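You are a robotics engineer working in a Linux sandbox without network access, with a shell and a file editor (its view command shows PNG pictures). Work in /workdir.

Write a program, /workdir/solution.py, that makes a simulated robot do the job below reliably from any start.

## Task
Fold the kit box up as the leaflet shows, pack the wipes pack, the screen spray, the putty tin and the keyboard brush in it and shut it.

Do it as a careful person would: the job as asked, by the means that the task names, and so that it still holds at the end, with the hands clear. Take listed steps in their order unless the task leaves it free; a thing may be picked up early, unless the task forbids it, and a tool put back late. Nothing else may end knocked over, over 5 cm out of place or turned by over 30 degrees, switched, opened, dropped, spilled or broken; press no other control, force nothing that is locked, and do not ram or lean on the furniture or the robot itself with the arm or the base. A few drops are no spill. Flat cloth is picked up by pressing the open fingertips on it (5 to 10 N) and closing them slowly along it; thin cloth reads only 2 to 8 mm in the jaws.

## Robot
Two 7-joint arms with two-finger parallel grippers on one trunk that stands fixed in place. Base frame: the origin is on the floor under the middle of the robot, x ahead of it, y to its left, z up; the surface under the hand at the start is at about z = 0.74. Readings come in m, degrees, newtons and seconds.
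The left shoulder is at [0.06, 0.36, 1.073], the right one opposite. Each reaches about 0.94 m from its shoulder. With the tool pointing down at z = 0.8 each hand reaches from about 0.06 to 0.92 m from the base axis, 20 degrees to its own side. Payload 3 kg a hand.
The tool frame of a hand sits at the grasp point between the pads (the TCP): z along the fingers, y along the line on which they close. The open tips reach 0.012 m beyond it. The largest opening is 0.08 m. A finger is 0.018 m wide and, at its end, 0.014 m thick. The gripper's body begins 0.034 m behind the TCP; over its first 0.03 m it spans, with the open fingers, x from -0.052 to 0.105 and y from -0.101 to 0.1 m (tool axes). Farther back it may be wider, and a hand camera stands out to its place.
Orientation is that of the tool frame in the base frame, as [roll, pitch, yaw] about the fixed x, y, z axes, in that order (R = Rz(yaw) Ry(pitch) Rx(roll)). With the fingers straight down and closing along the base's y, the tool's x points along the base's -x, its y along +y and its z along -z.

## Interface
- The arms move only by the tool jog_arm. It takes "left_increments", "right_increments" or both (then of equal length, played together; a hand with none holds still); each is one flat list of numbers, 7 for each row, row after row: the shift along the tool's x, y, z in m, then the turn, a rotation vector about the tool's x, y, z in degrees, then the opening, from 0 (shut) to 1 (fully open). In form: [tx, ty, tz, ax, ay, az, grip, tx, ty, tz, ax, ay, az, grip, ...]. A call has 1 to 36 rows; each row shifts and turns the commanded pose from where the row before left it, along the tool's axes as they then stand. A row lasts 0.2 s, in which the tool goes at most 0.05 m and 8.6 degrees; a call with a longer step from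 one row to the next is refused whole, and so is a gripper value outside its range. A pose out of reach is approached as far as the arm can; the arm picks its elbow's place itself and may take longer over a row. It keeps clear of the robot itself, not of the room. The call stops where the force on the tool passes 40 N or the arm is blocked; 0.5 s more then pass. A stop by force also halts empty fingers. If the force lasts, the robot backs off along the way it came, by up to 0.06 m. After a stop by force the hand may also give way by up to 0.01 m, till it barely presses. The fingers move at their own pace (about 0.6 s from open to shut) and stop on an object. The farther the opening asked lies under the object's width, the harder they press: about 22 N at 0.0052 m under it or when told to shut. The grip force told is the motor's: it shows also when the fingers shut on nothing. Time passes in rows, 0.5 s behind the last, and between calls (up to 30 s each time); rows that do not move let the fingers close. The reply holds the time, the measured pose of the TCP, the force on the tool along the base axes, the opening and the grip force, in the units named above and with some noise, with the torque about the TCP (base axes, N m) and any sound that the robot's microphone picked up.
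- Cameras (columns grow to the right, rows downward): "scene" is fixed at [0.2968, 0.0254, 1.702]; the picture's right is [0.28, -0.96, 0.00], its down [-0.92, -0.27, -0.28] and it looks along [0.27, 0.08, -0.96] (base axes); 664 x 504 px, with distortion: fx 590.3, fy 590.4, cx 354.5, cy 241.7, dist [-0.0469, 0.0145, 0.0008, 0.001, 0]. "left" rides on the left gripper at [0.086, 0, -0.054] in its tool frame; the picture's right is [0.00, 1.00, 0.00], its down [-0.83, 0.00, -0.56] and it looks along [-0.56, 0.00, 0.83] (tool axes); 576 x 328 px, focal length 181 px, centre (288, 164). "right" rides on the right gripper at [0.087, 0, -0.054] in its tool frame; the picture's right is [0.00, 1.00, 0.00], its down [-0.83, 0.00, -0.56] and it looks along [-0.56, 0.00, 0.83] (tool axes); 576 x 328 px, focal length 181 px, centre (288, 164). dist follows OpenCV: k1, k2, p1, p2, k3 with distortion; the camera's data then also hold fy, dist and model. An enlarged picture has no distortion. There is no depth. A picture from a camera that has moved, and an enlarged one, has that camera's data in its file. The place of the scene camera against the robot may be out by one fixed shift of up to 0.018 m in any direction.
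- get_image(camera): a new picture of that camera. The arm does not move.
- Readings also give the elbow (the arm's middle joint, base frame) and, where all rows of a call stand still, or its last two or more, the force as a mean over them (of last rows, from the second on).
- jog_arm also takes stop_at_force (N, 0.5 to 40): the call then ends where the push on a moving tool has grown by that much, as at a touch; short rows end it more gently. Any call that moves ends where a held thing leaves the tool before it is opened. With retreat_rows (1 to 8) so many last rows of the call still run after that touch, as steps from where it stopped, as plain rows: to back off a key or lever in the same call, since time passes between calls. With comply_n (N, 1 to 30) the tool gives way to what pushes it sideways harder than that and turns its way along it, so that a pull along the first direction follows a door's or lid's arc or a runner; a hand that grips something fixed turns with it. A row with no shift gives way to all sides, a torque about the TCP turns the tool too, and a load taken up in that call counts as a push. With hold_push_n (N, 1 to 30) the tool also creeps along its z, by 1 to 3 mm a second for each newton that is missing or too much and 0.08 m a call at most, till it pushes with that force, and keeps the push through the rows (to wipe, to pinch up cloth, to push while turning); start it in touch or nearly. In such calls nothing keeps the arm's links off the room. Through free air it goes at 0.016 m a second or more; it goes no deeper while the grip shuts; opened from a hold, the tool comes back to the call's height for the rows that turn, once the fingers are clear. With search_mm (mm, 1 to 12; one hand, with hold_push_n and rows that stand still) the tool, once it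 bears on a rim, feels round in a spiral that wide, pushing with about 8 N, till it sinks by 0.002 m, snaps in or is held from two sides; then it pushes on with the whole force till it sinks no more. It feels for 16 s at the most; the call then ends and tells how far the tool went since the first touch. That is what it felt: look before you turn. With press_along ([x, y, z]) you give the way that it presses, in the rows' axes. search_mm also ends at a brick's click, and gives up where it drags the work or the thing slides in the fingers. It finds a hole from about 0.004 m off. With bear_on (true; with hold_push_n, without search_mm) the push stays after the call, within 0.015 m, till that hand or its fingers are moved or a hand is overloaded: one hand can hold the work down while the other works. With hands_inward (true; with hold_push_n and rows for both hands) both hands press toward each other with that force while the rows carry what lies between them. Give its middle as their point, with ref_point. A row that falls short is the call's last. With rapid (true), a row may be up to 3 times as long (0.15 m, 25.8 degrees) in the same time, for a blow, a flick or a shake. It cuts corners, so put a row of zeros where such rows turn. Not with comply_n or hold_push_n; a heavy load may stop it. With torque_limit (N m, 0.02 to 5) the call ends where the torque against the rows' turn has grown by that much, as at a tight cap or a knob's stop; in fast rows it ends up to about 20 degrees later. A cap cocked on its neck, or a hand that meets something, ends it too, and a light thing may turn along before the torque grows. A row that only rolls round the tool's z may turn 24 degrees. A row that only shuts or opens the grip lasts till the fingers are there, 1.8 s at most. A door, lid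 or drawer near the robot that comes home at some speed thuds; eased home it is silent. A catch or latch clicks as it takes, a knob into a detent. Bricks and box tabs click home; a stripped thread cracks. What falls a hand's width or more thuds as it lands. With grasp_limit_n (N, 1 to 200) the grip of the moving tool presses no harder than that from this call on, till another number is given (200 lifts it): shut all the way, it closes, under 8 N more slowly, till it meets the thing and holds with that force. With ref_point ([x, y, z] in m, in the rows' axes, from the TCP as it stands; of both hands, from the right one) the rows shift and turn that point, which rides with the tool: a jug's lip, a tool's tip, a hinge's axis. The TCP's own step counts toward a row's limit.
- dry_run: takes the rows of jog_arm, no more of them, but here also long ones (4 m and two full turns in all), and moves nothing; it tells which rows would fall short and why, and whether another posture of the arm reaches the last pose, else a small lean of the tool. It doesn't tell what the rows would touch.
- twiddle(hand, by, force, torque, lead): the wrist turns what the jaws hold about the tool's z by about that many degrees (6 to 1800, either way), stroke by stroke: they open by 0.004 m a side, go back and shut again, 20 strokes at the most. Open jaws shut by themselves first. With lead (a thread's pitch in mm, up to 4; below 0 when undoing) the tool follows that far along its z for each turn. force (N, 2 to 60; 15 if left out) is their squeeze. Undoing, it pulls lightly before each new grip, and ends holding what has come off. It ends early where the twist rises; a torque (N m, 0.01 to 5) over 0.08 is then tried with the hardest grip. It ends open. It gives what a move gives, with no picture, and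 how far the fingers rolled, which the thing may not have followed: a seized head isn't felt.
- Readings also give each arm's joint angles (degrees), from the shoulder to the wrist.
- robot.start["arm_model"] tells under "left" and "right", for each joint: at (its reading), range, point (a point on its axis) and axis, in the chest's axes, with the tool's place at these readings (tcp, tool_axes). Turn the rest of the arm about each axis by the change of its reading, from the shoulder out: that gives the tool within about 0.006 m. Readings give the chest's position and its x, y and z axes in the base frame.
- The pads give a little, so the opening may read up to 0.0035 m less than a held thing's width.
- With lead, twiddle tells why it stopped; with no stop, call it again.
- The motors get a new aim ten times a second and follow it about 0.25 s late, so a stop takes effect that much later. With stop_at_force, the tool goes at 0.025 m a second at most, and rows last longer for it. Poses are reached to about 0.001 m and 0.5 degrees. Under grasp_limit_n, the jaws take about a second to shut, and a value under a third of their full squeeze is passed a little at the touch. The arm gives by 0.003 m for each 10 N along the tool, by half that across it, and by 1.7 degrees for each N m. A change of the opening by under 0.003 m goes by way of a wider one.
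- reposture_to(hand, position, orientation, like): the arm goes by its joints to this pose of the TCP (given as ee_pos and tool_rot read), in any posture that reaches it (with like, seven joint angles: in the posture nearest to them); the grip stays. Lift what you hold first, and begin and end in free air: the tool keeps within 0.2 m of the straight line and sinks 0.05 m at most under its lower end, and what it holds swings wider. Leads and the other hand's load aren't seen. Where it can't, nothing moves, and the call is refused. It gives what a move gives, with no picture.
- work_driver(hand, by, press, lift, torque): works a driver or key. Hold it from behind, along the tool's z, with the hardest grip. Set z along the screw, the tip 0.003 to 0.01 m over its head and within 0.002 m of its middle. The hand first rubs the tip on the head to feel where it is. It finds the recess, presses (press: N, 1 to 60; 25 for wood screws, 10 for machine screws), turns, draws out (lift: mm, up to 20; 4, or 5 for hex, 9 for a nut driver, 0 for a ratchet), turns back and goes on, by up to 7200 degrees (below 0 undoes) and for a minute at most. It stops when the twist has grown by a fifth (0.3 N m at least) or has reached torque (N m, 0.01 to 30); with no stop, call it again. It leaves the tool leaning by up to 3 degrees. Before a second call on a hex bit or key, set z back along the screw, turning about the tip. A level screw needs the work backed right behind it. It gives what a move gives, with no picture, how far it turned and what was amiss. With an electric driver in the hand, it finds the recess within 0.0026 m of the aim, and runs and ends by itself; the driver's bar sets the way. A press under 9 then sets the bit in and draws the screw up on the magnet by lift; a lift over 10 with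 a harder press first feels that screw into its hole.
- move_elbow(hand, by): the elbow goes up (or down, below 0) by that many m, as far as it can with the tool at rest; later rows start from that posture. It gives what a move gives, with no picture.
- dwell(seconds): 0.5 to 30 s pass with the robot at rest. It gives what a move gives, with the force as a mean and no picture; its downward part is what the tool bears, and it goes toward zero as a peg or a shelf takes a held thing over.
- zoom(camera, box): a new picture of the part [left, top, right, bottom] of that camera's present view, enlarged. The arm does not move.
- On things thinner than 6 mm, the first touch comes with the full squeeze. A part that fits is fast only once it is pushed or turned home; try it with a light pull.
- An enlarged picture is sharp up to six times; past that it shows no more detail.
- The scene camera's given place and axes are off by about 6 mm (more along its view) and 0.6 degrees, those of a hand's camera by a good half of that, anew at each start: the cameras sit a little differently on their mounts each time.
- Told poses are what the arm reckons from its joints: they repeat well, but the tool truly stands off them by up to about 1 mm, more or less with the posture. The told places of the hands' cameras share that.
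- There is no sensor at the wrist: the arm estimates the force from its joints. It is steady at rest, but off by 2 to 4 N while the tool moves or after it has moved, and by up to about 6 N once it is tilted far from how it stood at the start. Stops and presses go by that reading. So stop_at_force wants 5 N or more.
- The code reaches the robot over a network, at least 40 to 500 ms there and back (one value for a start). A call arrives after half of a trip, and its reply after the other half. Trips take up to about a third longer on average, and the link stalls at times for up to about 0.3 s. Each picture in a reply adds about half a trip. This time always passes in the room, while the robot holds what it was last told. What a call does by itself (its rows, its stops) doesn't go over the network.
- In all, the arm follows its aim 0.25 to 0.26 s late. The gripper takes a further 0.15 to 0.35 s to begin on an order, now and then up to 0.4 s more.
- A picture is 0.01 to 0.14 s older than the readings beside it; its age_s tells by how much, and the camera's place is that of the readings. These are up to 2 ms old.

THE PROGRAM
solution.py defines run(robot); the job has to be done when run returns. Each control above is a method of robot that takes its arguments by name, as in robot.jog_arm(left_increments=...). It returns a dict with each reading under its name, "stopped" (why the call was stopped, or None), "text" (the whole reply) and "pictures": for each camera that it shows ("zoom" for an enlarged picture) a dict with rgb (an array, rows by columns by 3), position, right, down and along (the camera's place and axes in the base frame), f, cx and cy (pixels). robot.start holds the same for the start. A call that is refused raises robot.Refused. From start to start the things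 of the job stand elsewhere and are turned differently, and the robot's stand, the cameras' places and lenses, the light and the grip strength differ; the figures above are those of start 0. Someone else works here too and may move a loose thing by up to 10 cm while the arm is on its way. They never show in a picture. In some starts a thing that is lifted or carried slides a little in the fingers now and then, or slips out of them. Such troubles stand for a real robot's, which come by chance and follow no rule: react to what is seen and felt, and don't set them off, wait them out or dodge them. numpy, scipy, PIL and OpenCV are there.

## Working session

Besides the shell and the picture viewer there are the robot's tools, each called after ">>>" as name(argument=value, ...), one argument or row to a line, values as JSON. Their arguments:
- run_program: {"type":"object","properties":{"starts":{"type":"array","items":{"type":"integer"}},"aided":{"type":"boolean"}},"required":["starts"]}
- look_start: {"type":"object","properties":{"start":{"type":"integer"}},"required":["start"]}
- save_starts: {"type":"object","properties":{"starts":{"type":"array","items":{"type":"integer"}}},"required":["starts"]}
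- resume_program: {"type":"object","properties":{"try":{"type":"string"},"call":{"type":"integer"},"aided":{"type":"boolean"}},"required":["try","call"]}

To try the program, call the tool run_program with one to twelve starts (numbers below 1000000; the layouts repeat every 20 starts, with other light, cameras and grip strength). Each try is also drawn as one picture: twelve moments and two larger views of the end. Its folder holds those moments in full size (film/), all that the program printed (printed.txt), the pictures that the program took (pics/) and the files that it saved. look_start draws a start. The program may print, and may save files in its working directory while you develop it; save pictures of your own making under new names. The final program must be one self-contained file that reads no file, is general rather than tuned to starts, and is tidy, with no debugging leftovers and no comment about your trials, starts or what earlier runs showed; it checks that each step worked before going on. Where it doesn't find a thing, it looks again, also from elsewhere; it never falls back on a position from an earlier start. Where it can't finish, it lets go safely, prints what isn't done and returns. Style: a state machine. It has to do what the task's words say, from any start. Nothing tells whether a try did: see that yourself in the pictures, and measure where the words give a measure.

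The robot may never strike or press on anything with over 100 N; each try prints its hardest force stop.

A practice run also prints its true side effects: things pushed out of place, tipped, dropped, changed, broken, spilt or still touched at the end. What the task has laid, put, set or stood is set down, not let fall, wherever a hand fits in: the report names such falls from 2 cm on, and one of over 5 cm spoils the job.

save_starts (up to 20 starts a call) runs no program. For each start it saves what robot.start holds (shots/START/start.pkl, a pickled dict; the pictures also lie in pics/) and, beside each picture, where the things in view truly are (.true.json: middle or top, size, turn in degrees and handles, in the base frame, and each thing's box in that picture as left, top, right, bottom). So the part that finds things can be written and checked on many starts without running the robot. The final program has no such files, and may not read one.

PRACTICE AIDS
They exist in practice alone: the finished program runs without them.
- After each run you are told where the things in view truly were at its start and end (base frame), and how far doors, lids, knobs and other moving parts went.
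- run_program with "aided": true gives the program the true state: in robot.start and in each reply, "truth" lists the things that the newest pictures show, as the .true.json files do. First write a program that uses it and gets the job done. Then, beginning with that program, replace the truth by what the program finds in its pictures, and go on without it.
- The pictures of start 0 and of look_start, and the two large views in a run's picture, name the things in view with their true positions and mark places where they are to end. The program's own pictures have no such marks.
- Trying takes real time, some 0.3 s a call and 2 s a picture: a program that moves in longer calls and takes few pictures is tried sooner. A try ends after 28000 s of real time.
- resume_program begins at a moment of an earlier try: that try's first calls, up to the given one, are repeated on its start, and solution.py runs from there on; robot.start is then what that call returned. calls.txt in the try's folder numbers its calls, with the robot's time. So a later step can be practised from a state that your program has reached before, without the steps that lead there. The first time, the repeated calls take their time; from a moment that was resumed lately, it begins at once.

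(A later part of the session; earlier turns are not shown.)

>>> run_program(
  starts=[0,1,3,5,12,17],
  aided=true,
)

```text
start 0: the program ran to its end; ended at 590 s after 356 calls; force stops 0; side effects: none; picture: runs/082_start0/film.png
truly, at the start (base frame, m): kit box middle [0.513, 0.023, 0.741], turned 28.0 degrees; wipes pack middle [0.713, 0.143, 0.75], turned -73.0 degrees; kit box inside top [0.512, 0.024, 0.743], turned 28.0 degrees; screen spray middle [0.709, 0.276, 0.75], turned -50.0 degrees; putty tin middle [0.733, -0.043, 0.75], turned 69.0 degrees; keyboard brush middle [0.739, 0.05, 0.749], turned -169.0 degrees; kit box right lid wing middle [0.493, 0.257, 0.741], turned to 0.0 degrees (shut 90.0, open 0.0); kit box right back ear middle [0.552, 0.167, 0.741], turned to 0.0 degrees (shut 90.0, open 0.0); kit box lid middle [0.412, 0.21, 0.741], turned to -0.0 degrees (shut 90.0, open 0.0); kit box left front ear middle [0.474, -0.123, 0.741], turned to -0.0 degrees (shut 90.0, open 0.0); kit box back wall middle [0.461, 0.118, 0.741], turned to -0.0 degrees (shut 90.0, open 0.0); kit box wall top middle [0.578, -0.098, 0.741], turned to -0.0 degrees (shut 90.0, open 0.0); kit box inner wall middle [0.591, -0.122, 0.741], turned to 0.0 degrees (shut 90.0, open 0.0); kit box front wall middle [0.564, -0.073, 0.741], turned to -0.0 degrees (shut 90.0, open 0.0); kit box right side middle [0.604, 0.072, 0.741], turned to -0.0 degrees (shut 90.0, open 0.0); kit box lid flap middle [0.365, 0.297, 0.741], turned to 0.0 degrees (shut 90.0, open 0.0)
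truly, at the end (base frame, m): kit box inside top [0.5, -0.146, 0.743], turned -9.0 degrees; kit box wall top middle [0.487, -0.228, 0.791], turned to 89.0 degrees (shut 90.0, open 0.0); kit box lid middle [0.501, -0.143, 0.787], turned to 92.1 degrees (shut 90.0, open 0.0); kit box inner wall middle [0.488, -0.224, 0.766], turned to 90.1 degrees (shut 90.0, open 0.0); kit box front wall middle [0.487, -0.231, 0.766], turned to 89.4 degrees (shut 90.0, open 0.0); kit box left lid wing middle [0.426, -0.134, 0.768], turned to 87.8 degrees (shut 90.0, open 0.0); kit box left side middle [0.421, -0.135, 0.766], turned to 89.5 degrees (shut 90.0, open 0.0); kit box right side middle [0.578, -0.16, 0.766], turned to 89.5 degrees (shut 90.0, open 0.0); kit box back wall middle [0.513, -0.065, 0.766], turned to 90.4 degrees (shut 90.0, open 0.0); folded teal t-shirt middle [0.564, -0.429, 0.769], turned -89.0 degrees; folded teal t-shirt middle [0.569, -0.422, 0.75], turned -91.0 degrees; box leaflet middle [0.899, 0.03, 0.873], turned -91.0 degrees
truly, parts that move: kit box right lid wing turns from 90 (shut) to 0 (open) degrees: 0 at the start, -0.1 to 172 on the way, 92.3 at the end; kit box right back ear turns from 90 (shut) to 0 (open) degrees: 0 at the start, -35.7 to 172 on the way, 83.9 at the end; kit box lid turns from 90 (shut) to 0 (open) degrees: -0 at the start, -2.5 to 92.1 on the way, 92.1 at the end; kit box left front ear turns from 90 (shut) to 0 (open) degrees: -0 at the start, -36.4 to 137.3 on the way, 89.6 at the end; kit box back wall turns from 90 (shut) to 0 (open) degrees: -0 at the start, -1.6 to 90.5 on the way, 90.4 at the end; kit box wall top turns from 90 (shut) to 0 (open) degrees: -0 at the start, -0 to 97 on the way, 89 at the end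; kit box inner wall turns from 90 (shut) to 0 (open) degrees: 0 at the start, 0 to 108.5 on the way, 90.1 at the end; kit box front wall turns from 90 (shut) to 0 (open) degrees: -0 at the start, -0 to 90.5 on the way, 89.4 at the end

su0 ssw15 fsw52 ffe65 sfw83 rfw99 lfw104 mr120 fbe136 slf156 clf194(gap18) rbw213 pt227 pt240 cp246 pt249 pt261 cp267 pt270 pt286 cp292 pt295 pt307 cp313 tts316 sl328 cl353

start 1: the program ran to its end; ended at 619 s after 326 calls; force stops 0; side effects: none; picture: runs/082_start1/film.png
truly, at the start (base frame, m): kit box middle [0.563, 0.041, 0.741], turned -6.0 degrees; wipes pack middle [0.794, 0.116, 0.75], turned 81.0 degrees; kit box inside top [0.563, 0.043, 0.743], turned -6.0 degrees; screen spray middle [0.781, 0.29, 0.75], turned 24.0 degrees; putty tin middle [0.743, -0.104, 0.75], turned -140.0 degrees; keyboard brush middle [0.803, -0.006, 0.749], turned -148.0 degrees; kit box inner wall middle [0.546, -0.122, 0.741], turned to 0.0 degrees (shut 90.0, open 0.0); kit box wall top middle [0.549, -0.095, 0.741], turned to -0.0 degrees (shut 90.0, open 0.0); kit box front wall middle [0.552, -0.067, 0.741], turned to -0.0 degrees (shut 90.0, open 0.0); kit box left front ear middle [0.449, -0.057, 0.741], turned to -0.0 degrees (shut 90.0, open 0.0); kit box lid middle [0.586, 0.252, 0.741], turned to 0.0 degrees (shut 90.0, open 0.0); kit box lid flap middle [0.596, 0.351, 0.741], turned to 0.0 degrees (shut 90.0, open 0.0); kit box right front ear middle [0.655, -0.079, 0.741], turned to -0.0 degrees (shut 90.0, open 0.0); kit box right lid wing middle [0.679, 0.246, 0.741], turned to 0.0 degrees (shut 90.0, open 0.0); kit box left lid wing middle [0.493, 0.265, 0.741], turned to 0.0 degrees (shut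 90.0, open 0.0); kit box back wall middle [0.575, 0.149, 0.741], turned to -0.0 degrees (shut 90.0, open 0.0)
truly, at the end (base frame, m): kit box middle [0.524, -0.042, 0.741], turned -1.0 degrees; wipes pack middle [0.794, 0.116, 0.75], turned 81.0 degrees; kit box inside top [0.524, -0.04, 0.743], turned -1.0 degrees; screen spray middle [0.782, 0.292, 0.75], turned 24.0 degrees; putty tin middle [0.572, -0.011, 0.753], turned -143.0 degrees; keyboard brush middle [0.562, -0.069, 0.752], turned 179.0 degrees; kit box right lid wing middle [0.6, 0.155, 0.812], turned to 93.3 degrees (shut 90.0, open 0.0); kit box lid flap middle [0.527, 0.222, 0.841], turned to 98.2 degrees (shut 90.0, open 0.0); box leaflet middle [0.973, 0.09, 0.873], turned -83.0 degrees; kit box lid middle [0.527, 0.16, 0.793], turned to -1.1 degrees (shut 90.0, open 0.0); folded teal t-shirt middle [0.614, -0.379, 0.769], turned -89.0 degrees; folded teal t-shirt middle [0.619, -0.372, 0.75], turned -91.0 degrees; kit box right back ear middle [0.577, 0.04, 0.766], turned to 87.1 degrees (shut 90.0, open 0.0); kit box back wall middle [0.526, 0.065, 0.752], turned to 24.3 degrees (shut 90.0, open 0.0); kit box left lid wing middle [0.439, 0.158, 0.807], turned to 47.5 degrees (shut 90.0, open 0.0); kit box right side middle [0.603, -0.042, 0.766], turned to 89.5 degrees (shut 90.0, open 0.0)
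truly, parts that move: kit box inner wall turns from 90 (shut) to 0 (open) degrees: 0 at the start, -0.1 to 109.1 on the way, 92.8 at the end; kit box wall top turns from 90 (shut) to 0 (open) degrees: -0 at the start, -0.1 to 96.7 on the way, 86.4 at the end; kit box front wall turns from 90 (shut) to 0 (open) degrees: -0 at the start, -0 to 91 on the way, 89.4 at the end; kit box left front ear turns from 90 (shut) to 0 (open) degrees: -0 at the start, -38.1 to 142.8 on the way, 89.6 at the end; kit box lid turns from 90 (shut) to 0 (open) degrees: 0 at the start, -2.7 to 2.2 on the way, -1.1 at the end; kit box lid flap turns from 90 (shut) to 0 (open) degrees: 0 at the start, 0 to 172 on the way, 98.2 at the end; kit box right front ear turns from 90 (shut) to 0 (open) degrees: -0 at the start, -37.1 to 137.2 on the way, 89.6 at the end; kit box right lid wing turns from 90 (shut) to 0 (open) degrees: 0 at the start, 0 to 172 on the way, 93.3 at the end
pick thing: a move ended early: out of reach
TROUBLE pick_thing a move ended early: out of reach
TROUBLE pick_thing the screen spray is not in the fingers
su0 ssw15 fsw52 ffe65 sfw84 rfw102 lfw107 mr127 fbe143 slf162 clf199(gap17) rbw218 pt232! cp246 pt249 pt284 cp290 pt293 pt305 cp311 pt314!

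start 3: the program ran to its end; ended at 379 s after 221 calls; force stops 0; side effects: kit box front is still touched; kit box inner is still touched; kit box left dust is still touched; picture: runs/082_start3/film.png
truly, at the start (base frame, m): kit box middle [0.422, -0.013, 0.741], turned 18.0 degrees; wipes pack middle [0.614, 0.031, 0.75], turned 116.0 degrees; kit box inside top [0.421, -0.011, 0.743], turned 18.0 degrees; screen spray middle [0.608, 0.134, 0.75], turned -77.0 degrees; putty tin middle [0.513, -0.254, 0.75], turned 88.0 degrees; keyboard brush middle [0.638, -0.227, 0.749], turned -102.0 degrees; kit box right back ear middle [0.487, 0.122, 0.741], turned to 0.0 degrees (shut 90.0, open 0.0); kit box inner wall middle [0.473, -0.169, 0.741], turned to 0.0 degrees (shut 90.0, open 0.0); kit box right lid wing middle [0.444, 0.221, 0.741], turned to 0.0 degrees (shut 90.0, open 0.0); kit box right side middle [0.521, 0.019, 0.741], turned to -0.0 degrees (shut 90.0, open 0.0); kit box back wall middle [0.388, 0.09, 0.741], turned to -0.0 degrees (shut 90.0, open 0.0); kit box wall top middle [0.465, -0.143, 0.741], turned to -0.0 degrees (shut 90.0, open 0.0); kit box right front ear middle [0.555, -0.085, 0.741], turned to -0.0 degrees (shut 90.0, open 0.0); kit box lid middle [0.356, 0.189, 0.741], turned to 0.0 degrees (shut 90.0, open 0.0); folded teal t-shirt middle [0.464, -0.479, 0.769], turned -89.0 degrees; kit box front wall middle [0.456, -0.116, 0.741], turned to -0.0 degrees (shut 90.0, open 0.0)
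truly, at the end (base frame, m): kit box middle [0.367, -0.192, 0.761], turned -6.0 degrees; wipes pack middle [0.614, 0.031, 0.75], turned 116.0 degrees; kit box inside top [0.367, -0.19, 0.763], turned -6.0 degrees; screen spray middle [0.608, 0.134, 0.75], turned -77.0 degrees; putty tin middle [0.513, -0.254, 0.75], turned 88.0 degrees; keyboard brush middle [0.638, -0.227, 0.749], turned -102.0 degrees; kit box wall top middle [0.347, -0.271, 0.81], turned to 88.9 degrees (shut 90.0, open 0.0); kit box inner wall middle [0.353, -0.268, 0.786], turned to 91.6 degrees (shut 90.0, open 0.0); kit box front wall middle [0.353, -0.275, 0.786], turned to 89.5 degrees (shut 90.0, open 0.0); kit box left lid wing middle [0.299, 0.032, 0.742], turned to 13.2 degrees (shut 90.0, open 0.0); kit box right front ear middle [0.402, -0.277, 0.798], turned to 89.6 degrees (shut 90.0, open 0.0); kit box left front ear middle [0.305, -0.267, 0.774], turned to 89.6 degrees (shut 90.0, open 0.0); kit box lid middle [0.39, 0.019, 0.759], turned to 0.4 degrees (shut 90.0, open 0.0); kit box right side middle [0.438, -0.199, 0.804], turned to 89.2 degrees (shut 90.0, open 0.0); kit box left side middle [0.285, -0.183, 0.767], turned to 90.0 degrees (shut 90.0, open 0.0); kit box lid flap middle [0.4, 0.117, 0.759], turned to 0.2 degrees (shut 90.0, open 0.0)
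truly, parts that move: kit box right back ear turns from 90 (shut) to 0 (open) degrees: 0 at the start, -35.3 to 172 on the way, 91 at the end; kit box inner wall turns from 90 (shut) to 0 (open) degrees: 0 at the start, 0 to 107.5 on the way, 91.6 at the end; kit box right lid wing turns from 90 (shut) to 0 (open) degrees: 0 at the start, -0.1 to 36.7 on the way, 15.7 at the end; kit box right side turns from 90 (shut) to 0 (open) degrees: -0 at the start, -0 to 149.9 on the way, 89.2 at the end; kit box back wall turns from 90 (shut) to 0 (open) degrees: -0 at the start, -0 to 15.5 on the way, 0.3 at the end; kit box wall top turns from 90 (shut) to 0 (open) degrees: -0 at the start, -0 to 97.1 on the way, 88.9 at the end; kit box right front ear turns from 90 (shut) to 0 (open) degrees: -0 at the start, -34.8 to 140.2 on the way, 89.6 at the end; kit box lid turns from 90 (shut) to 0 (open) degrees: 0 at the start, -0.7 to 2.1 on the way, 0.4 at the end
start lid flaps: a move ended early: out of reach
TROUBLE start_lid_flaps a move ended early: out of reach
TROUBLE start_lid_flaps a move ended early: out of reach
su0 ssw15 fsw71 ffe84 sfw102 rfw118 lfw123 mr139 fbe155 slf173! slf198!

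start 5: the program ran to its end; ended at 195 s after 108 calls; force stops 0; side effects: none; picture: runs/082_start5/film.png
truly, at the start (base frame, m): kit box middle [0.416, -0.025, 0.741], turned -18.0 degrees; wipes pack middle [0.655, 0.117, 0.75], turned 100.0 degrees; kit box inside top [0.417, -0.023, 0.743], turned -18.0 degrees; screen spray middle [0.666, 0.242, 0.75], turned -11.0 degrees; putty tin middle [0.603, -0.117, 0.75], turned -88.0 degrees; keyboard brush middle [0.681, -0.043, 0.749], turned 9.0 degrees; kit box lid flap middle [0.51, 0.272, 0.741], turned to 0.0 degrees (shut 90.0, open 0.0); kit box lid middle [0.48, 0.177, 0.741], turned to 0.0 degrees (shut 90.0, open 0.0); kit box right lid wing middle [0.57, 0.152, 0.741], turned to 0.0 degrees (shut 90.0, open 0.0); kit box left lid wing middle [0.392, 0.209, 0.741], turned to 0.0 degrees (shut 90.0, open 0.0); kit box right front ear middle [0.482, -0.161, 0.741], turned to -0.0 degrees (shut 90.0, open 0.0); kit box back wall middle [0.449, 0.079, 0.741], turned to -0.0 degrees (shut 90.0, open 0.0); kit box right back ear middle [0.548, 0.047, 0.741], turned to 0.0 degrees (shut 90.0, open 0.0); kit box wall top middle [0.375, -0.155, 0.741], turned to -0.0 degrees (shut 90.0, open 0.0); kit box front wall middle [0.384, -0.129, 0.741], turned to -0.0 degrees (shut 90.0, open 0.0); kit box inner wall middle [0.367, -0.182, 0.741], turned to 0.0 degrees (shut 90.0, open 0.0)
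truly, at the end (base frame, m): kit box middle [0.423, -0.026, 0.741], turned -20.0 degrees; wipes pack middle [0.655, 0.117, 0.75], turned 100.0 degrees; kit box inside top [0.423, -0.024, 0.743], turned -20.0 degrees; screen spray middle [0.666, 0.242, 0.75], turned -11.0 degrees; putty tin middle [0.603, -0.117, 0.75], turned -88.0 degrees; keyboard brush middle [0.681, -0.043, 0.749], turned 9.0 degrees; kit box inner wall middle [0.369, -0.178, 0.764], turned to 1.2 degrees (shut 90.0, open 0.0); kit box wall top middle [0.378, -0.153, 0.754], turned to 6.1 degrees (shut 90.0, open 0.0); kit box front wall middle [0.387, -0.128, 0.747], turned to 13.6 degrees (shut 90.0, open 0.0); kit box left front ear middle [0.342, -0.091, 0.77], turned to 74.7 degrees (shut 90.0, open 0.0); kit box right front ear middle [0.445, -0.129, 0.77], turned to 71.6 degrees (shut 90.0, open 0.0); kit box right back ear middle [0.545, 0.044, 0.764], turned to -19.6 degrees (shut 90.0, open 0.0); kit box back wall middle [0.459, 0.077, 0.741], turned to -0.0 degrees (shut 90.0, open 0.0); kit box right side middle [0.501, -0.054, 0.766], turned to 81.0 degrees (shut 90.0, open 0.0); kit box left back ear middle [0.374, 0.105, 0.765], turned to -15.7 degrees (shut 90.0, open 0.0); kit box lid middle [0.494, 0.174, 0.741], turned to -0.0 degrees (shut 90.0, open 0.0)
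truly, parts that move: kit box lid flap turns from 90 (shut) to 0 (open) degrees: 0 at the start, 0 to 0 on the way, 0 at the end; kit box lid turns from 90 (shut) to 0 (open) degrees: 0 at the start, 0 to 0 on the way, -0 at the end; kit box right lid wing turns from 90 (shut) to 0 (open) degrees: 0 at the start, 0 to 1.3 on the way, 1.2 at the end; kit box left lid wing turns from 90 (shut) to 0 (open) degrees: 0 at the start, 0 to 3.8 on the way, 1.3 at the end; kit box right front ear turns from 90 (shut) to 0 (open) degrees: -0 at the start, -39 to 136.8 on the way, 71.6 at the end; kit box back wall turns from 90 (shut) to 0 (open) degrees: -0 at the start, -0 to 13.4 on the way, -0 at the end; kit box right back ear turns from 90 (shut) to 0 (open) degrees: 0 at the start, -39.5 to 0.2 on the way, -19.6 at the end; kit box wall top turns from 90 (shut) to 0 (open) degrees: -0 at the start, -0 to 17.8 on the way, 6.1 at the end
roll front wall: a move ended early: out of reach
letting go: a move ended early: out of reach
TROUBLE roll_front_wall a move ended early: out of reach
TROUBLE roll_front_wall a move ended early: out of reach
su0 ssw15 fsw52 ffe65 sfw84 rfw104! rfw107!

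start 12: the program ran to its end; ended at 149 s after 102 calls; force stops 0; side effects: kit box right side is still touched; kit box left side is still touched; picture: runs/082_start12/film.png
truly, at the start (base frame, m): kit box middle [0.458, 0.203, 0.741], turned 161.0 degrees; wipes pack middle [0.649, 0.096, 0.75], turned -141.0 degrees; kit box inside top [0.457, 0.202, 0.743], turned 161.0 degrees; screen spray middle [0.734, 0.301, 0.75], turned -113.0 degrees; putty tin middle [0.682, -0.079, 0.75], turned -61.0 degrees; keyboard brush middle [0.639, -0.175, 0.749], turned 162.0 degrees; kit box left lid wing middle [0.475, -0.031, 0.741], turned to 0.0 degrees (shut 90.0, open 0.0); kit box inner wall middle [0.512, 0.358, 0.741], turned to -0.0 degrees (shut 90.0, open 0.0); kit box wall top middle [0.503, 0.332, 0.741], turned to -0.0 degrees (shut 90.0, open 0.0); kit box lid flap middle [0.355, -0.09, 0.741], turned to 0.0 degrees (shut 90.0, open 0.0); kit box left back ear middle [0.52, 0.067, 0.741], turned to 0.0 degrees (shut 90.0, open 0.0); kit box lid middle [0.388, 0.003, 0.741], turned to 0.0 degrees (shut 90.0, open 0.0); kit box front wall middle [0.494, 0.306, 0.741], turned to -0.0 degrees (shut 90.0, open 0.0); kit box left front ear middle [0.592, 0.273, 0.741], turned to -0.0 degrees (shut 90.0, open 0.0); kit box right front ear middle [0.396, 0.341, 0.741], turned to -0.0 degrees (shut 90.0, open 0.0); kit box back wall middle [0.422, 0.101, 0.741], turned to -0.0 degrees (shut 90.0, open 0.0)
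truly, at the end (base frame, m): kit box middle [0.44, 0.209, 0.741], turned 161.0 degrees; wipes pack middle [0.649, -0.003, 0.75], turned -141.0 degrees; kit box inside top [0.439, 0.208, 0.743], turned 161.0 degrees; screen spray middle [0.734, 0.301, 0.75], turned -113.0 degrees; putty tin middle [0.682, -0.079, 0.75], turned -61.0 degrees; keyboard brush middle [0.639, -0.175, 0.749], turned 162.0 degrees; kit box left side middle [0.522, 0.181, 0.765], turned to 72.0 degrees (shut 90.0, open 0.0); kit box right side middle [0.342, 0.243, 0.741], turned to -0.0 degrees (shut 90.0, open 0.0); kit box right front ear middle [0.377, 0.347, 0.742], turned to 0.2 degrees (shut 90.0, open 0.0); kit box left back ear middle [0.486, 0.079, 0.765], turned to 1.1 degrees (shut 90.0, open 0.0); kit box front wall middle [0.475, 0.312, 0.742], turned to 0.8 degrees (shut 90.0, open 0.0); kit box left front ear middle [0.557, 0.286, 0.765], turned to 0.0 degrees (shut 90.0, open 0.0); kit box right back ear middle [0.307, 0.14, 0.742], turned to 0.2 degrees (shut 90.0, open 0.0); kit box back wall middle [0.405, 0.106, 0.742], turned to 0.0 degrees (shut 90.0, open 0.0); kit box wall top middle [0.484, 0.339, 0.742], turned to -0.0 degrees (shut 90.0, open 0.0); kit box inner wall middle [0.493, 0.365, 0.743], turned to -0.0 degrees (shut 90.0, open 0.0)
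truly, parts that move: kit box left lid wing turns from 90 (shut) to 0 (open) degrees: 0 at the start, 0 to 4.1 on the way, 1.3 at the end; kit box inner wall turns from 90 (shut) to 0 (open) degrees: -0 at the start, -0 to -0 on the way, -0 at the end; kit box wall top turns from 90 (shut) to 0 (open) degrees: -0 at the start, -0 to -0 on the way, -0 at the end; kit box lid flap turns from 90 (shut) to 0 (open) degrees: 0 at the start, 0 to 0 on the way, 0 at the end; kit box left back ear turns from 90 (shut) to 0 (open) degrees: 0 at the start, 0 to 1.4 on the way, 1.1 at the end; kit box lid turns from 90 (shut) to 0 (open) degrees: 0 at the start, 0 to 0 on the way, 0 at the end; kit box front wall turns from 90 (shut) to 0 (open) degrees: -0 at the start, -0 to 3.6 on the way, 0.8 at the end; kit box left front ear turns from 90 (shut) to 0 (open) degrees: -0 at the start, -0 to -0 on the way, 0 at the end
start side walls: the lifting hand found no edge
TROUBLE start_side_walls the lifting hand found no edge
TROUBLE start_side_walls the lifting hand found no edge
su0 ssw15!(gap10) ssw78!

start 17: the program ran to its end; ended at 743 s after 366 calls; force stops 0; side effects: none; picture: runs/082_start17/film.png
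truly, at the start (base frame, m): kit box middle [0.511, -0.153, 0.741], turned 10.0 degrees; wipes pack middle [0.717, 0.173, 0.75], turned -102.0 degrees; kit box inside top [0.511, -0.152, 0.743], turned 10.0 degrees; screen spray middle [0.767, 0.058, 0.75], turned -106.0 degrees; putty tin middle [0.742, -0.188, 0.75], turned 74.0 degrees; keyboard brush middle [0.698, -0.086, 0.749], turned 112.0 degrees; kit box front wall middle [0.531, -0.26, 0.741], turned to -0.0 degrees (shut 90.0, open 0.0); kit box left front ear middle [0.429, -0.28, 0.741], turned to -0.0 degrees (shut 90.0, open 0.0); kit box wall top middle [0.536, -0.288, 0.741], turned to -0.0 degrees (shut 90.0, open 0.0); kit box inner wall middle [0.541, -0.315, 0.741], turned to 0.0 degrees (shut 90.0, open 0.0); kit box left side middle [0.409, -0.172, 0.741], turned to -0.0 degrees (shut 90.0, open 0.0); kit box right front ear middle [0.633, -0.243, 0.741], turned to -0.0 degrees (shut 90.0, open 0.0); kit box right side middle [0.613, -0.135, 0.741], turned to -0.0 degrees (shut 90.0, open 0.0); kit box back wall middle [0.492, -0.046, 0.741], turned to -0.0 degrees (shut 90.0, open 0.0); kit box left back ear middle [0.39, -0.066, 0.741], turned to 0.0 degrees (shut 90.0, open 0.0); kit box right lid wing middle [0.564, 0.076, 0.741], turned to 0.0 degrees (shut 90.0, open 0.0)
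truly, at the end (base frame, m): kit box inside top [0.499, -0.154, 0.743], turned -9.0 degrees; kit box wall top middle [0.487, -0.236, 0.791], turned to 88.9 degrees (shut 90.0, open 0.0); kit box lid middle [0.499, -0.151, 0.79], turned to 90.0 degrees (shut 90.0, open 0.0); kit box lid flap middle [0.488, -0.228, 0.77], turned to 93.7 degrees (shut 90.0, open 0.0); kit box inner wall middle [0.487, -0.232, 0.766], turned to 90.2 degrees (shut 90.0, open 0.0); kit box front wall middle [0.486, -0.239, 0.766], turned to 89.4 degrees (shut 90.0, open 0.0); kit box right lid wing middle [0.573, -0.165, 0.771], turned to 88.5 degrees (shut 90.0, open 0.0); kit box left lid wing middle [0.424, -0.143, 0.772], turned to 87.7 degrees (shut 90.0, open 0.0); kit box right side middle [0.577, -0.168, 0.766], turned to 90.0 degrees (shut 90.0, open 0.0); kit box left side middle [0.42, -0.144, 0.766], turned to 89.2 degrees (shut 90.0, open 0.0); kit box back wall middle [0.511, -0.073, 0.766], turned to 90.1 degrees (shut 90.0, open 0.0); folded teal t-shirt middle [0.564, -0.529, 0.769], turned -89.0 degrees; folded teal t-shirt middle [0.569, -0.522, 0.75], turned -91.0 degrees; box leaflet middle [0.937, -0.047, 0.873], turned -89.0 degrees
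truly, parts that move: kit box front wall turns from 90 (shut) to 0 (open) degrees: -0 at the start, -0 to 90.5 on the way, 89.4 at the end; kit box left front ear turns from 90 (shut) to 0 (open) degrees: -0 at the start, -36.1 to 140.4 on the way, 89.6 at the end; kit box wall top turns from 90 (shut) to 0 (open) degrees: -0 at the start, -0 to 97.6 on the way, 88.9 at the end; kit box inner wall turns from 90 (shut) to 0 (open) degrees: 0 at the start, 0 to 109.2 on the way, 90.2 at the end; kit box left side turns from 90 (shut) to 0 (open) degrees: -0 at the start, -0 to 150.3 on the way, 89.2 at the end; kit box right front ear turns from 90 (shut) to 0 (open) degrees: -0 at the start, -32.8 to 139.6 on the way, 89.6 at the end; kit box right side turns from 90 (shut) to 0 (open) degrees: -0 at the start, -0 to 149.5 on the way, 90 at the end; kit box back wall turns from 90 (shut) to 0 (open) degrees: -0 at the start, -1.8 to 90.5 on the way, 90.1 at the end

su0 ssw15 fsw55 ffe68 sfw86 rfw103 lfw109 mr127 fbe143 slf162 clf203(gap17) rbw222 pt236 pt248 cp254 pt257 pt269 cp275 pt278 pt292 cp298 pt301 pt316 cp322 tts325 sl338 cl363
```

```bash
cd /workdir && for s in 1 3; do echo "--- $s"; sed -n '/== raise_back\|== fold_back/,$p' runs/082_start$s/log.txt | cut -c1-330 | tail -42; done
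```

```text
--- 1
== fold_back_ears #143-162 t=302 gap 91('block', 'block') fmax 22 sw[59, 71]
  look #165 sh0.92/328 at 520,-45,0 err[-1.8  0.6] 0.0 fbe=96 nbe=97
  look #199 sh0.96/329 at 522,-43,-1 err[-2.   0.6] -0.5 fl=21/20 fbe=89 fw=17/15 nbe=97/91 nw=19/15
== start_lid_flaps #162-199 t=371 gap 91('bar', 'bar') fmax 34 sw[52, 66]
  look #202 sh0.80/216 at 522,-44,-1 err[-2.2  0.3] -0.6 fl=22/20 fbe=89/89 fw=17/15 nbe=94/91 nw=16/15
  look #218 sh0.96/190 at 520,-44,-1 err[-4.   0.2] -0.2 fl=96/98 fbe=88/89 fw=93/93 nbe=94/91 nw=45/48
== crease_lid_flaps #199-218 t=423 gap 17('block', 'block') fmax 30 sw[59, 69]
  look #221 sh0.96/280 at 522,-43,-1 err[-2.4  0.5] 0.2 fl=96/98 fbe=89/89 fw=93/93 nbe=94/91 nw=49/48
  look #232 sh0.92/448 at 523,-41,-1 err[-1.2  0.9] 0.0 ri=90/86 ba=24/24 fl=96/98 fbe=88 fw=93/93 nbe=94 nw=49/48
== raise_back_wall #218-232 t=455 gap 142('bar', 'flange') fmax 4 sw[49, 68]
  things #235 kb[281.  35.]e[ 1. -5.] pt[220. -60.]e[-1. -1.] ss[253. 335.]e[0. 0.] wp[268. 160.]e[-0. -1.]
   ! 244 ['right hand out of reach, approached as far as the arm can: row 3 (row 3: the arm is stretched; short by 0.001 m and 3.0 degrees)']
TROUBLE pick_thing a move ended early: out of reach
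 at #244 t=478 F[271 40 103][1 1 -0]w80 D[-102 510 238][1 -1 1]w80 ba=24 fbe=89 fw=90 fw=93 fl=98 fr=89 in=93 li=-1 ri=86 box[ 1.2 -0.9  1. ] tilt0
== pick_thing #232-244 t=478 gap 423('bar', 'bar') fmax 2 sw[49, 67]
  look #249 sh0.93/451 at 523,-41,-1 err[-1.3  1.1] 0.1 ri=90/86 ba=23/24 fl=96/98 fbe=88 fw=93/93 nbe=94 nw=49/48
  things #249 kb[312.  -7.]e[-0. -2.] pt[220. -60.]e[-1. -1.] wp[268. 160.]e[-1. -1.]
== check_packing #246-249 t=485 gap 167('block', 'block') fmax 1 sw[48, 71]
  things #252 kb[312.  -7.]e[-0. -2.] pt[220. -60.]e[-1. -1.] ss[253. 335.]e[0. 0.] wp[268. 160.]e[-1. -1.]
  things #265 kb[260. -26.]e[-0. -1.] pt[209. -73.]e[-1.  1.] ss[253. 335.]e[0. 0.] wp[268. 162.]e[-0.  1.]
  things #277 kb[232. -35.]e[-3. -0.] pt[202. -77.]e[-2.  0.] ss[253. 335.]e[0. 0.] wp[268. 163.]e[-1.  1.]
  things #279 kb[233. -36.]e[-2. -0.] pt[203. -77.]e[-1.  1.] ss[253. 339.]e[1. 4.]
== pick_thing #249-284 t=542 gap 430('bar', 'block') fmax 8 sw[49, 63]
== pack_thing #284-290 t=554 gap 370('bar', 'bar') fmax 3 sw[49, 56]
  look #293 sh0.91/438 at 523,-41,-1 err[-1.4  1.3] 0.0 ri=90/86 ba=24/24 fl=97/98 fbe=87 fw=93/93 nbe=94 nw=48/48
  things #293 kb[ 39. -27.]e[-1.  1.] pt[202. -79.]e[-1.  0.] wp[268. 160.]e[-1. -1.]
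== check_packing #290-293 t=558 gap 166('block', 'block') fmax 1 sw[48, 68]
  things #296 kb[ 39. -27.]e[-1.  2.] pt[202. -79.]e[-2.  0.] ss[253. 335.]e[0. 0.] wp[269. 160.]e[-0. -1.]
  things #300 pt[202. -78.]e[-2.  1.] wp[269. 163.]e[-0.  2.]
== pick_thing #293-305 t=580 gap 428('bar', 'block') fmax 3 sw[48, 62]
   ! 309 ["stopped in row 15 (right hand): the force on the tool changed by as much as was asked; the commanded pose now lies on the row's line, as far along as the tool got"]
== pack_thing #305-311 t=593 gap 320('bar', 'bar') fmax 3 sw[48, 58]
  look #314 sh0.92/447 at 523,-41,-1 err[-1.2  1.1] 0.1 ri=90/86 ba=24/24 fl=97/98 fbe=87 fw=93/93 nbe=94 nw=48/48
  things #314 kb[ 39. -27.]e[-0.  0.] pt[48. 36.]e[-1.  5.] wp[268. 160.]e[-0. -1.]
== check_packing #311-314 t=596 gap 166('block', 'block') fmax 2 sw[47, 69]
  things #317 kb[ 39. -26.]e[-0.  1.] pt[47. 36.]e[-1.  5.] ss[253. 335.]e[0. 0.] wp[268. 161.]e[-0. -1.]
  things #321 ss[253. 336.]e[-0.  1.] wp[268. 162.]e[-1.  1.]
TROUBLE pick_thing the screen spray is not in the fingers
 at #326 t=619 F[-85 -430 240][1 -0 -0]w80 D[252 336 36][1 -3 -0]w1 ba=24 fbe=87 fw=90 fw=93 fl=98 li=-1 nw=48 box[ 1.2 -1.1  1. ] tilt0
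== pick_thing #314-326 t=619 gap 486('block', 'bar') fmax 3 sw[52, 70]
--- 3
== fold_back_ears #155-173 t=289 gap 91('block', 'block') fmax 25 sw[58, 0]
  look #176 sh0.77/244 at 372,-195,-6 err[ 1.4 -0.8] -0.1 fbe=89 nbe=99
   ! 194 ["right hand out of reach, approached as far as the arm can: row 4 (row 4: the arm would meet the robot's body; short by 0.011 m and 6.0 degrees)"]
TROUBLE start_lid_flaps a move ended early: out of reach
 at #194 t=326 F[-32 -81 73][4 -6 1]w9 D[-88 220 16][-1 4 27]w60 ba=1 ffe=90 fw=89 fr=90 in=91 nw=90 nw=25 ri=89 box[-14.2  -1.6  38. ] tilt26
== start_lid_flaps #173-194 t=326 gap 91('bar', 'bar') fmax 30 sw[52, -27]
   ! 201 ['right hand out of reach, approached as far as the arm can: row 1']
  look #203 sh0.72/226 at 373,-192,-5 err[ 2.2 -0.8] 0.8 fbe=90 fw=0/15 nbe=99 nw=0/9
   ! 221 ['right hand out of reach, approached as far as the arm can: row 2 (row 2: joint 7 at its end (1 is at the shoulder); short by 0.005 m and 3.0 degrees)']
TROUBLE start_lid_flaps a move ended early: out of reach
 at #221 t=379 F[-13 -81 58][3 3 -2]w9 D[-87 220 16][-4 5 27]w60 ffe=90 fw=89 fr=90 in=92 nfe=90 nw=90 nw=13 ri=89 box[-6.1 -0.6 21. ] tilt14
== start_lid_flaps #198-221 t=379 gap 91('bar', 'bar') fmax 33 sw[51, 7]
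```

```bash
cd /workdir && for s in 5 12; do echo "--- $s"; cat runs/082_start$s/log.txt | cut -c1-330 | tail -32; done; cat tmp/cl.py
```

```text
--- 5
  things #15 kb[259.  67.]e[1. 3.] pt[208. -30.]e[ 0. -0.] ss[157. 329.]e[ 0. -2.] wp[185. 207.]e[-1. -1.]
== survey #0-15 t=23 gap 67('bar', 'bar') fmax 2 sw[37, 37]
  look #20 sh0.97/289 at 415,-24,-18 err[-0.8  0.4] 0.1 
  look #35 sh0.83/208 at 418,-27,-18 err[-1.1 -0.9] 0.1 fw=10/13 nw=5/3
  look #38 sh0.84/252 at 418,-25,-18 err[-1.5  0.7] 0.0 fw=13/13 nw=5/3
  look #52 sh0.90/252 at 413,-23,-19 err[-1.2  0.2] -0.8 fw=17/18 nw=15/13
== start_side_walls #15-52 t=90 gap 47('wrist', 'cam') fmax 24 sw[46, 52]
  look #55 sh0.86/253 at 413,-23,-19 err[-1.1  0.9] -0.8 fw=18/18 nw=15/13
  look #59 sh0.87/222 at 419,-26,-20 err[-1.7  0.1] -0.6 fw=139/139 ffe=0/-5 fbe=0/-5 nw=124/123
  look #65 sh0.98/383 at 421,-26,-20 err[-1.2  0.5] -0.6 fw=92/90 ffe=-20/-19 fbe=-19/-20 nw=89/89 nfe=-16/-15 nbe=-15/-16
== fold_side_walls #52-65 t=120 gap 32('block', 'cam') fmax 26 sw[47, 50]
  look #69 sh0.98/303 at 421,-26,-20 err[-1.   0.4] -0.6 fw=92/90 ffe=-21/-19 fbe=-19/-20 nw=91 nfe=-17/-15 nbe=-15
  look #84 sh0.99/147 at 421,-27,-20 err[-1.   0.7] -0.6 fw=86/85 ffe=75/72 fbe=-20/-20 nw=84 nfe=74/75 nbe=-15
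== fold_front_ears #65-84 t=154 gap 40('bar', 'block') fmax 22 sw[51, 34]
  look #104 sh0.97/150 at 423,-25,-20 err[-0.6  1.2] 0.2 fr=17/14 ri=0/6 fw=81/81 ffe=75 fbe=-21/-20 nw=83 nfe=74/75 nbe=-15/-16
== start_front_wall #84-104 t=186 gap 122('flange', 'j6') fmax 20 sw[51, -14]
   ! 105 ['right hand out of reach, approached as far as the arm can: row 5 (row 5: joint 6, 7 at its end (1 is at the shoulder); short by 0.002 m and 4.0 degrees)']
TROUBLE roll_front_wall a move ended early: out of reach
 at #105 t=190 F[-16 -203 98][-0 0 -0]w0 D[43 114 14][0 5 16]w79 fbe=-20 fw=81 fw=1 fr=14 in=1 nbe=-16 nfe=75 ri=6 box[ 0.6 -1.2  1. ] tilt0
== roll_front_wall #104-105 t=190 gap 157('flange', 'j6') fmax 17 sw[51, -24]
   ! 107 ['right hand out of reach, approached as far as the arm can: row 1 (row 1: joint 6, 7 at its end (1 is at the shoulder); short by 0.009 m and 1.0 degrees)']
   ! 108 ['right hand out of reach, approached as far as the arm can: row 2 (row 2: joint 6, 7 at its end (1 is at the shoulder); short by 0.011 m and 6.0 degrees)']
TROUBLE roll_front_wall a move ended early: out of reach
 at #108 t=195 F[-16 -204 103][-1 -0 0]w0 D[38 116 196][-1 1 1]w80 fbe=-20 ffe=72 fw=81 fr=14 in=1 nbe=-16 nfe=75 ri=6 box[ 0.6 -1.2  1. ] tilt0
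== roll_front_wall #107-108 t=195 gap 107('bar', 'j6') fmax 2 sw[49, -23]
--- 12
  things #15 kb[305. 303.]e[10. -7.] pt[308. 192.]e[6. 0.] ss[ 229. -184.]e[-0.  2.] wp[215.  38.]e[0. 1.]
== survey #0-15 t=22 gap 68('bar', 'bar') fmax 3 sw[39, 33]
  look #20 sh0.89/238 at 460,203,-19 err[ 1.5 -0.6] 0.4 
  look #37 sh0.80/174 at 466,203,-19 err[ 3.2 -2.5] 0.5 fw=11/13 nw=1/1
  look #40 sh0.80/216 at 466,203,-19 err[ 3.3 -2. ] 0.6 fw=12/13 nw=-2/1
  look #54 sh0.76/198 at 465,203,-19 err[ 2.6 -1.2] 0.7 fw=17/18 nw=12/13
  look #58 sh0.81/218 at 466,203,-19 err[ 3.4 -1.3] 0.7 fw=16/18 nw=10/13
TROUBLE start_side_walls the lifting hand found no edge
 at #76 t=114 F[-91 -23 16][-5 3 27]w80 D[110 23 16][4 1 1]w60 fbe=1 fw=62 fr=1 box[-3.4  1.3  1. ] tilt0
== start_side_walls #15-76 t=114 gap 10('j6', 'cam') fmax 28 sw[-44, 46]
  look #81 sh0.83/223 at 442,210,-18 err[ 2.1 -1.5] 0.8 fw=27/30 nw=6/9
  look #84 sh0.79/221 at 444,210,-18 err[ 3.2 -1.9] 1.0 fw=27/30 nw=6/9
TROUBLE start_side_walls the lifting hand found no edge
 at #102 t=149 F[-91 -24 16][-4 2 24]w80 D[102 23 16][5 -2 2]w60 fbe=1 fw=72 fr=1 box[-3.2  1.9  1. ] tilt0
== start_side_walls #78-102 t=149 gap 50('block', 'cam') fmax 24 sw[-41, 61]
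"""cl.py RUN a b : calls in the box frame"""
exec(open('/workdir/tmp/lk.py').read().split("if __name__")[0])
exec(open('/workdir/dev/rec.py').read().split('def seg_gap')[0])
R = load(sys.argv[1]); a, b = (int(sys.argv[2]), int(sys.argv[3])) if len(sys.argv) > 3 else (0, 9999)
box = [mkbox(v['box']) for v in R['snaps'].values() if v['box']][0]
first = min(v['n'] for v in R['snaps'].values()); hands = HANDS[::-box.hand]; last = None
for i, (n, kw, rep) in enumerate(R['calls'], first + 1):
    for L in R['looks']:
        if L['n'] == i: box = mkbox(L['after'])
    if 'left_ee_pos' in rep and a <= i <= b and n not in ('get_image',):
        T = {}
        for t in rep.get('truth') or []:
            if t['name'] == 'kit box': T['box'] = box.local(np.array(t['centre']) * 1000).round(); T['tilt'] = t['tilt']
            elif 'now' in t and abs(t['now']) > 0.6:
                w = t['name'].split()[2:]
                if w[0] in ('left', 'right'): w[0] = 'far' if (w[0] == 'right') == (box.hand > 0) else 'near'
                T[''.join(x[0] for x in w) if t['name'] not in TN else TN[t['name']][:3]] = round(t['now'])
        o = f'{i} {n[:3]}{max(len(kw.get(h + "_increments", [])) for h in HANDS) // 7}'
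        for h, k in zip(hands, 'FD'):
            o += f" {k}{box.local(np.array(rep[h + '_ee_pos']) * 1000)}{(np.array(rep[h + '_ft_force']) @ box.axes).round()}w{rep[h + '_width'] * 1000:.0f}"
        t = ' '.join(f'{k}={v}' for k, v in sorted(T.items()))
        print(' '.join((o + ' ' + (t if t != last else '')).replace('. ', ' ').replace('.]', ']').split()).replace('[ ', '[')); last = t
```

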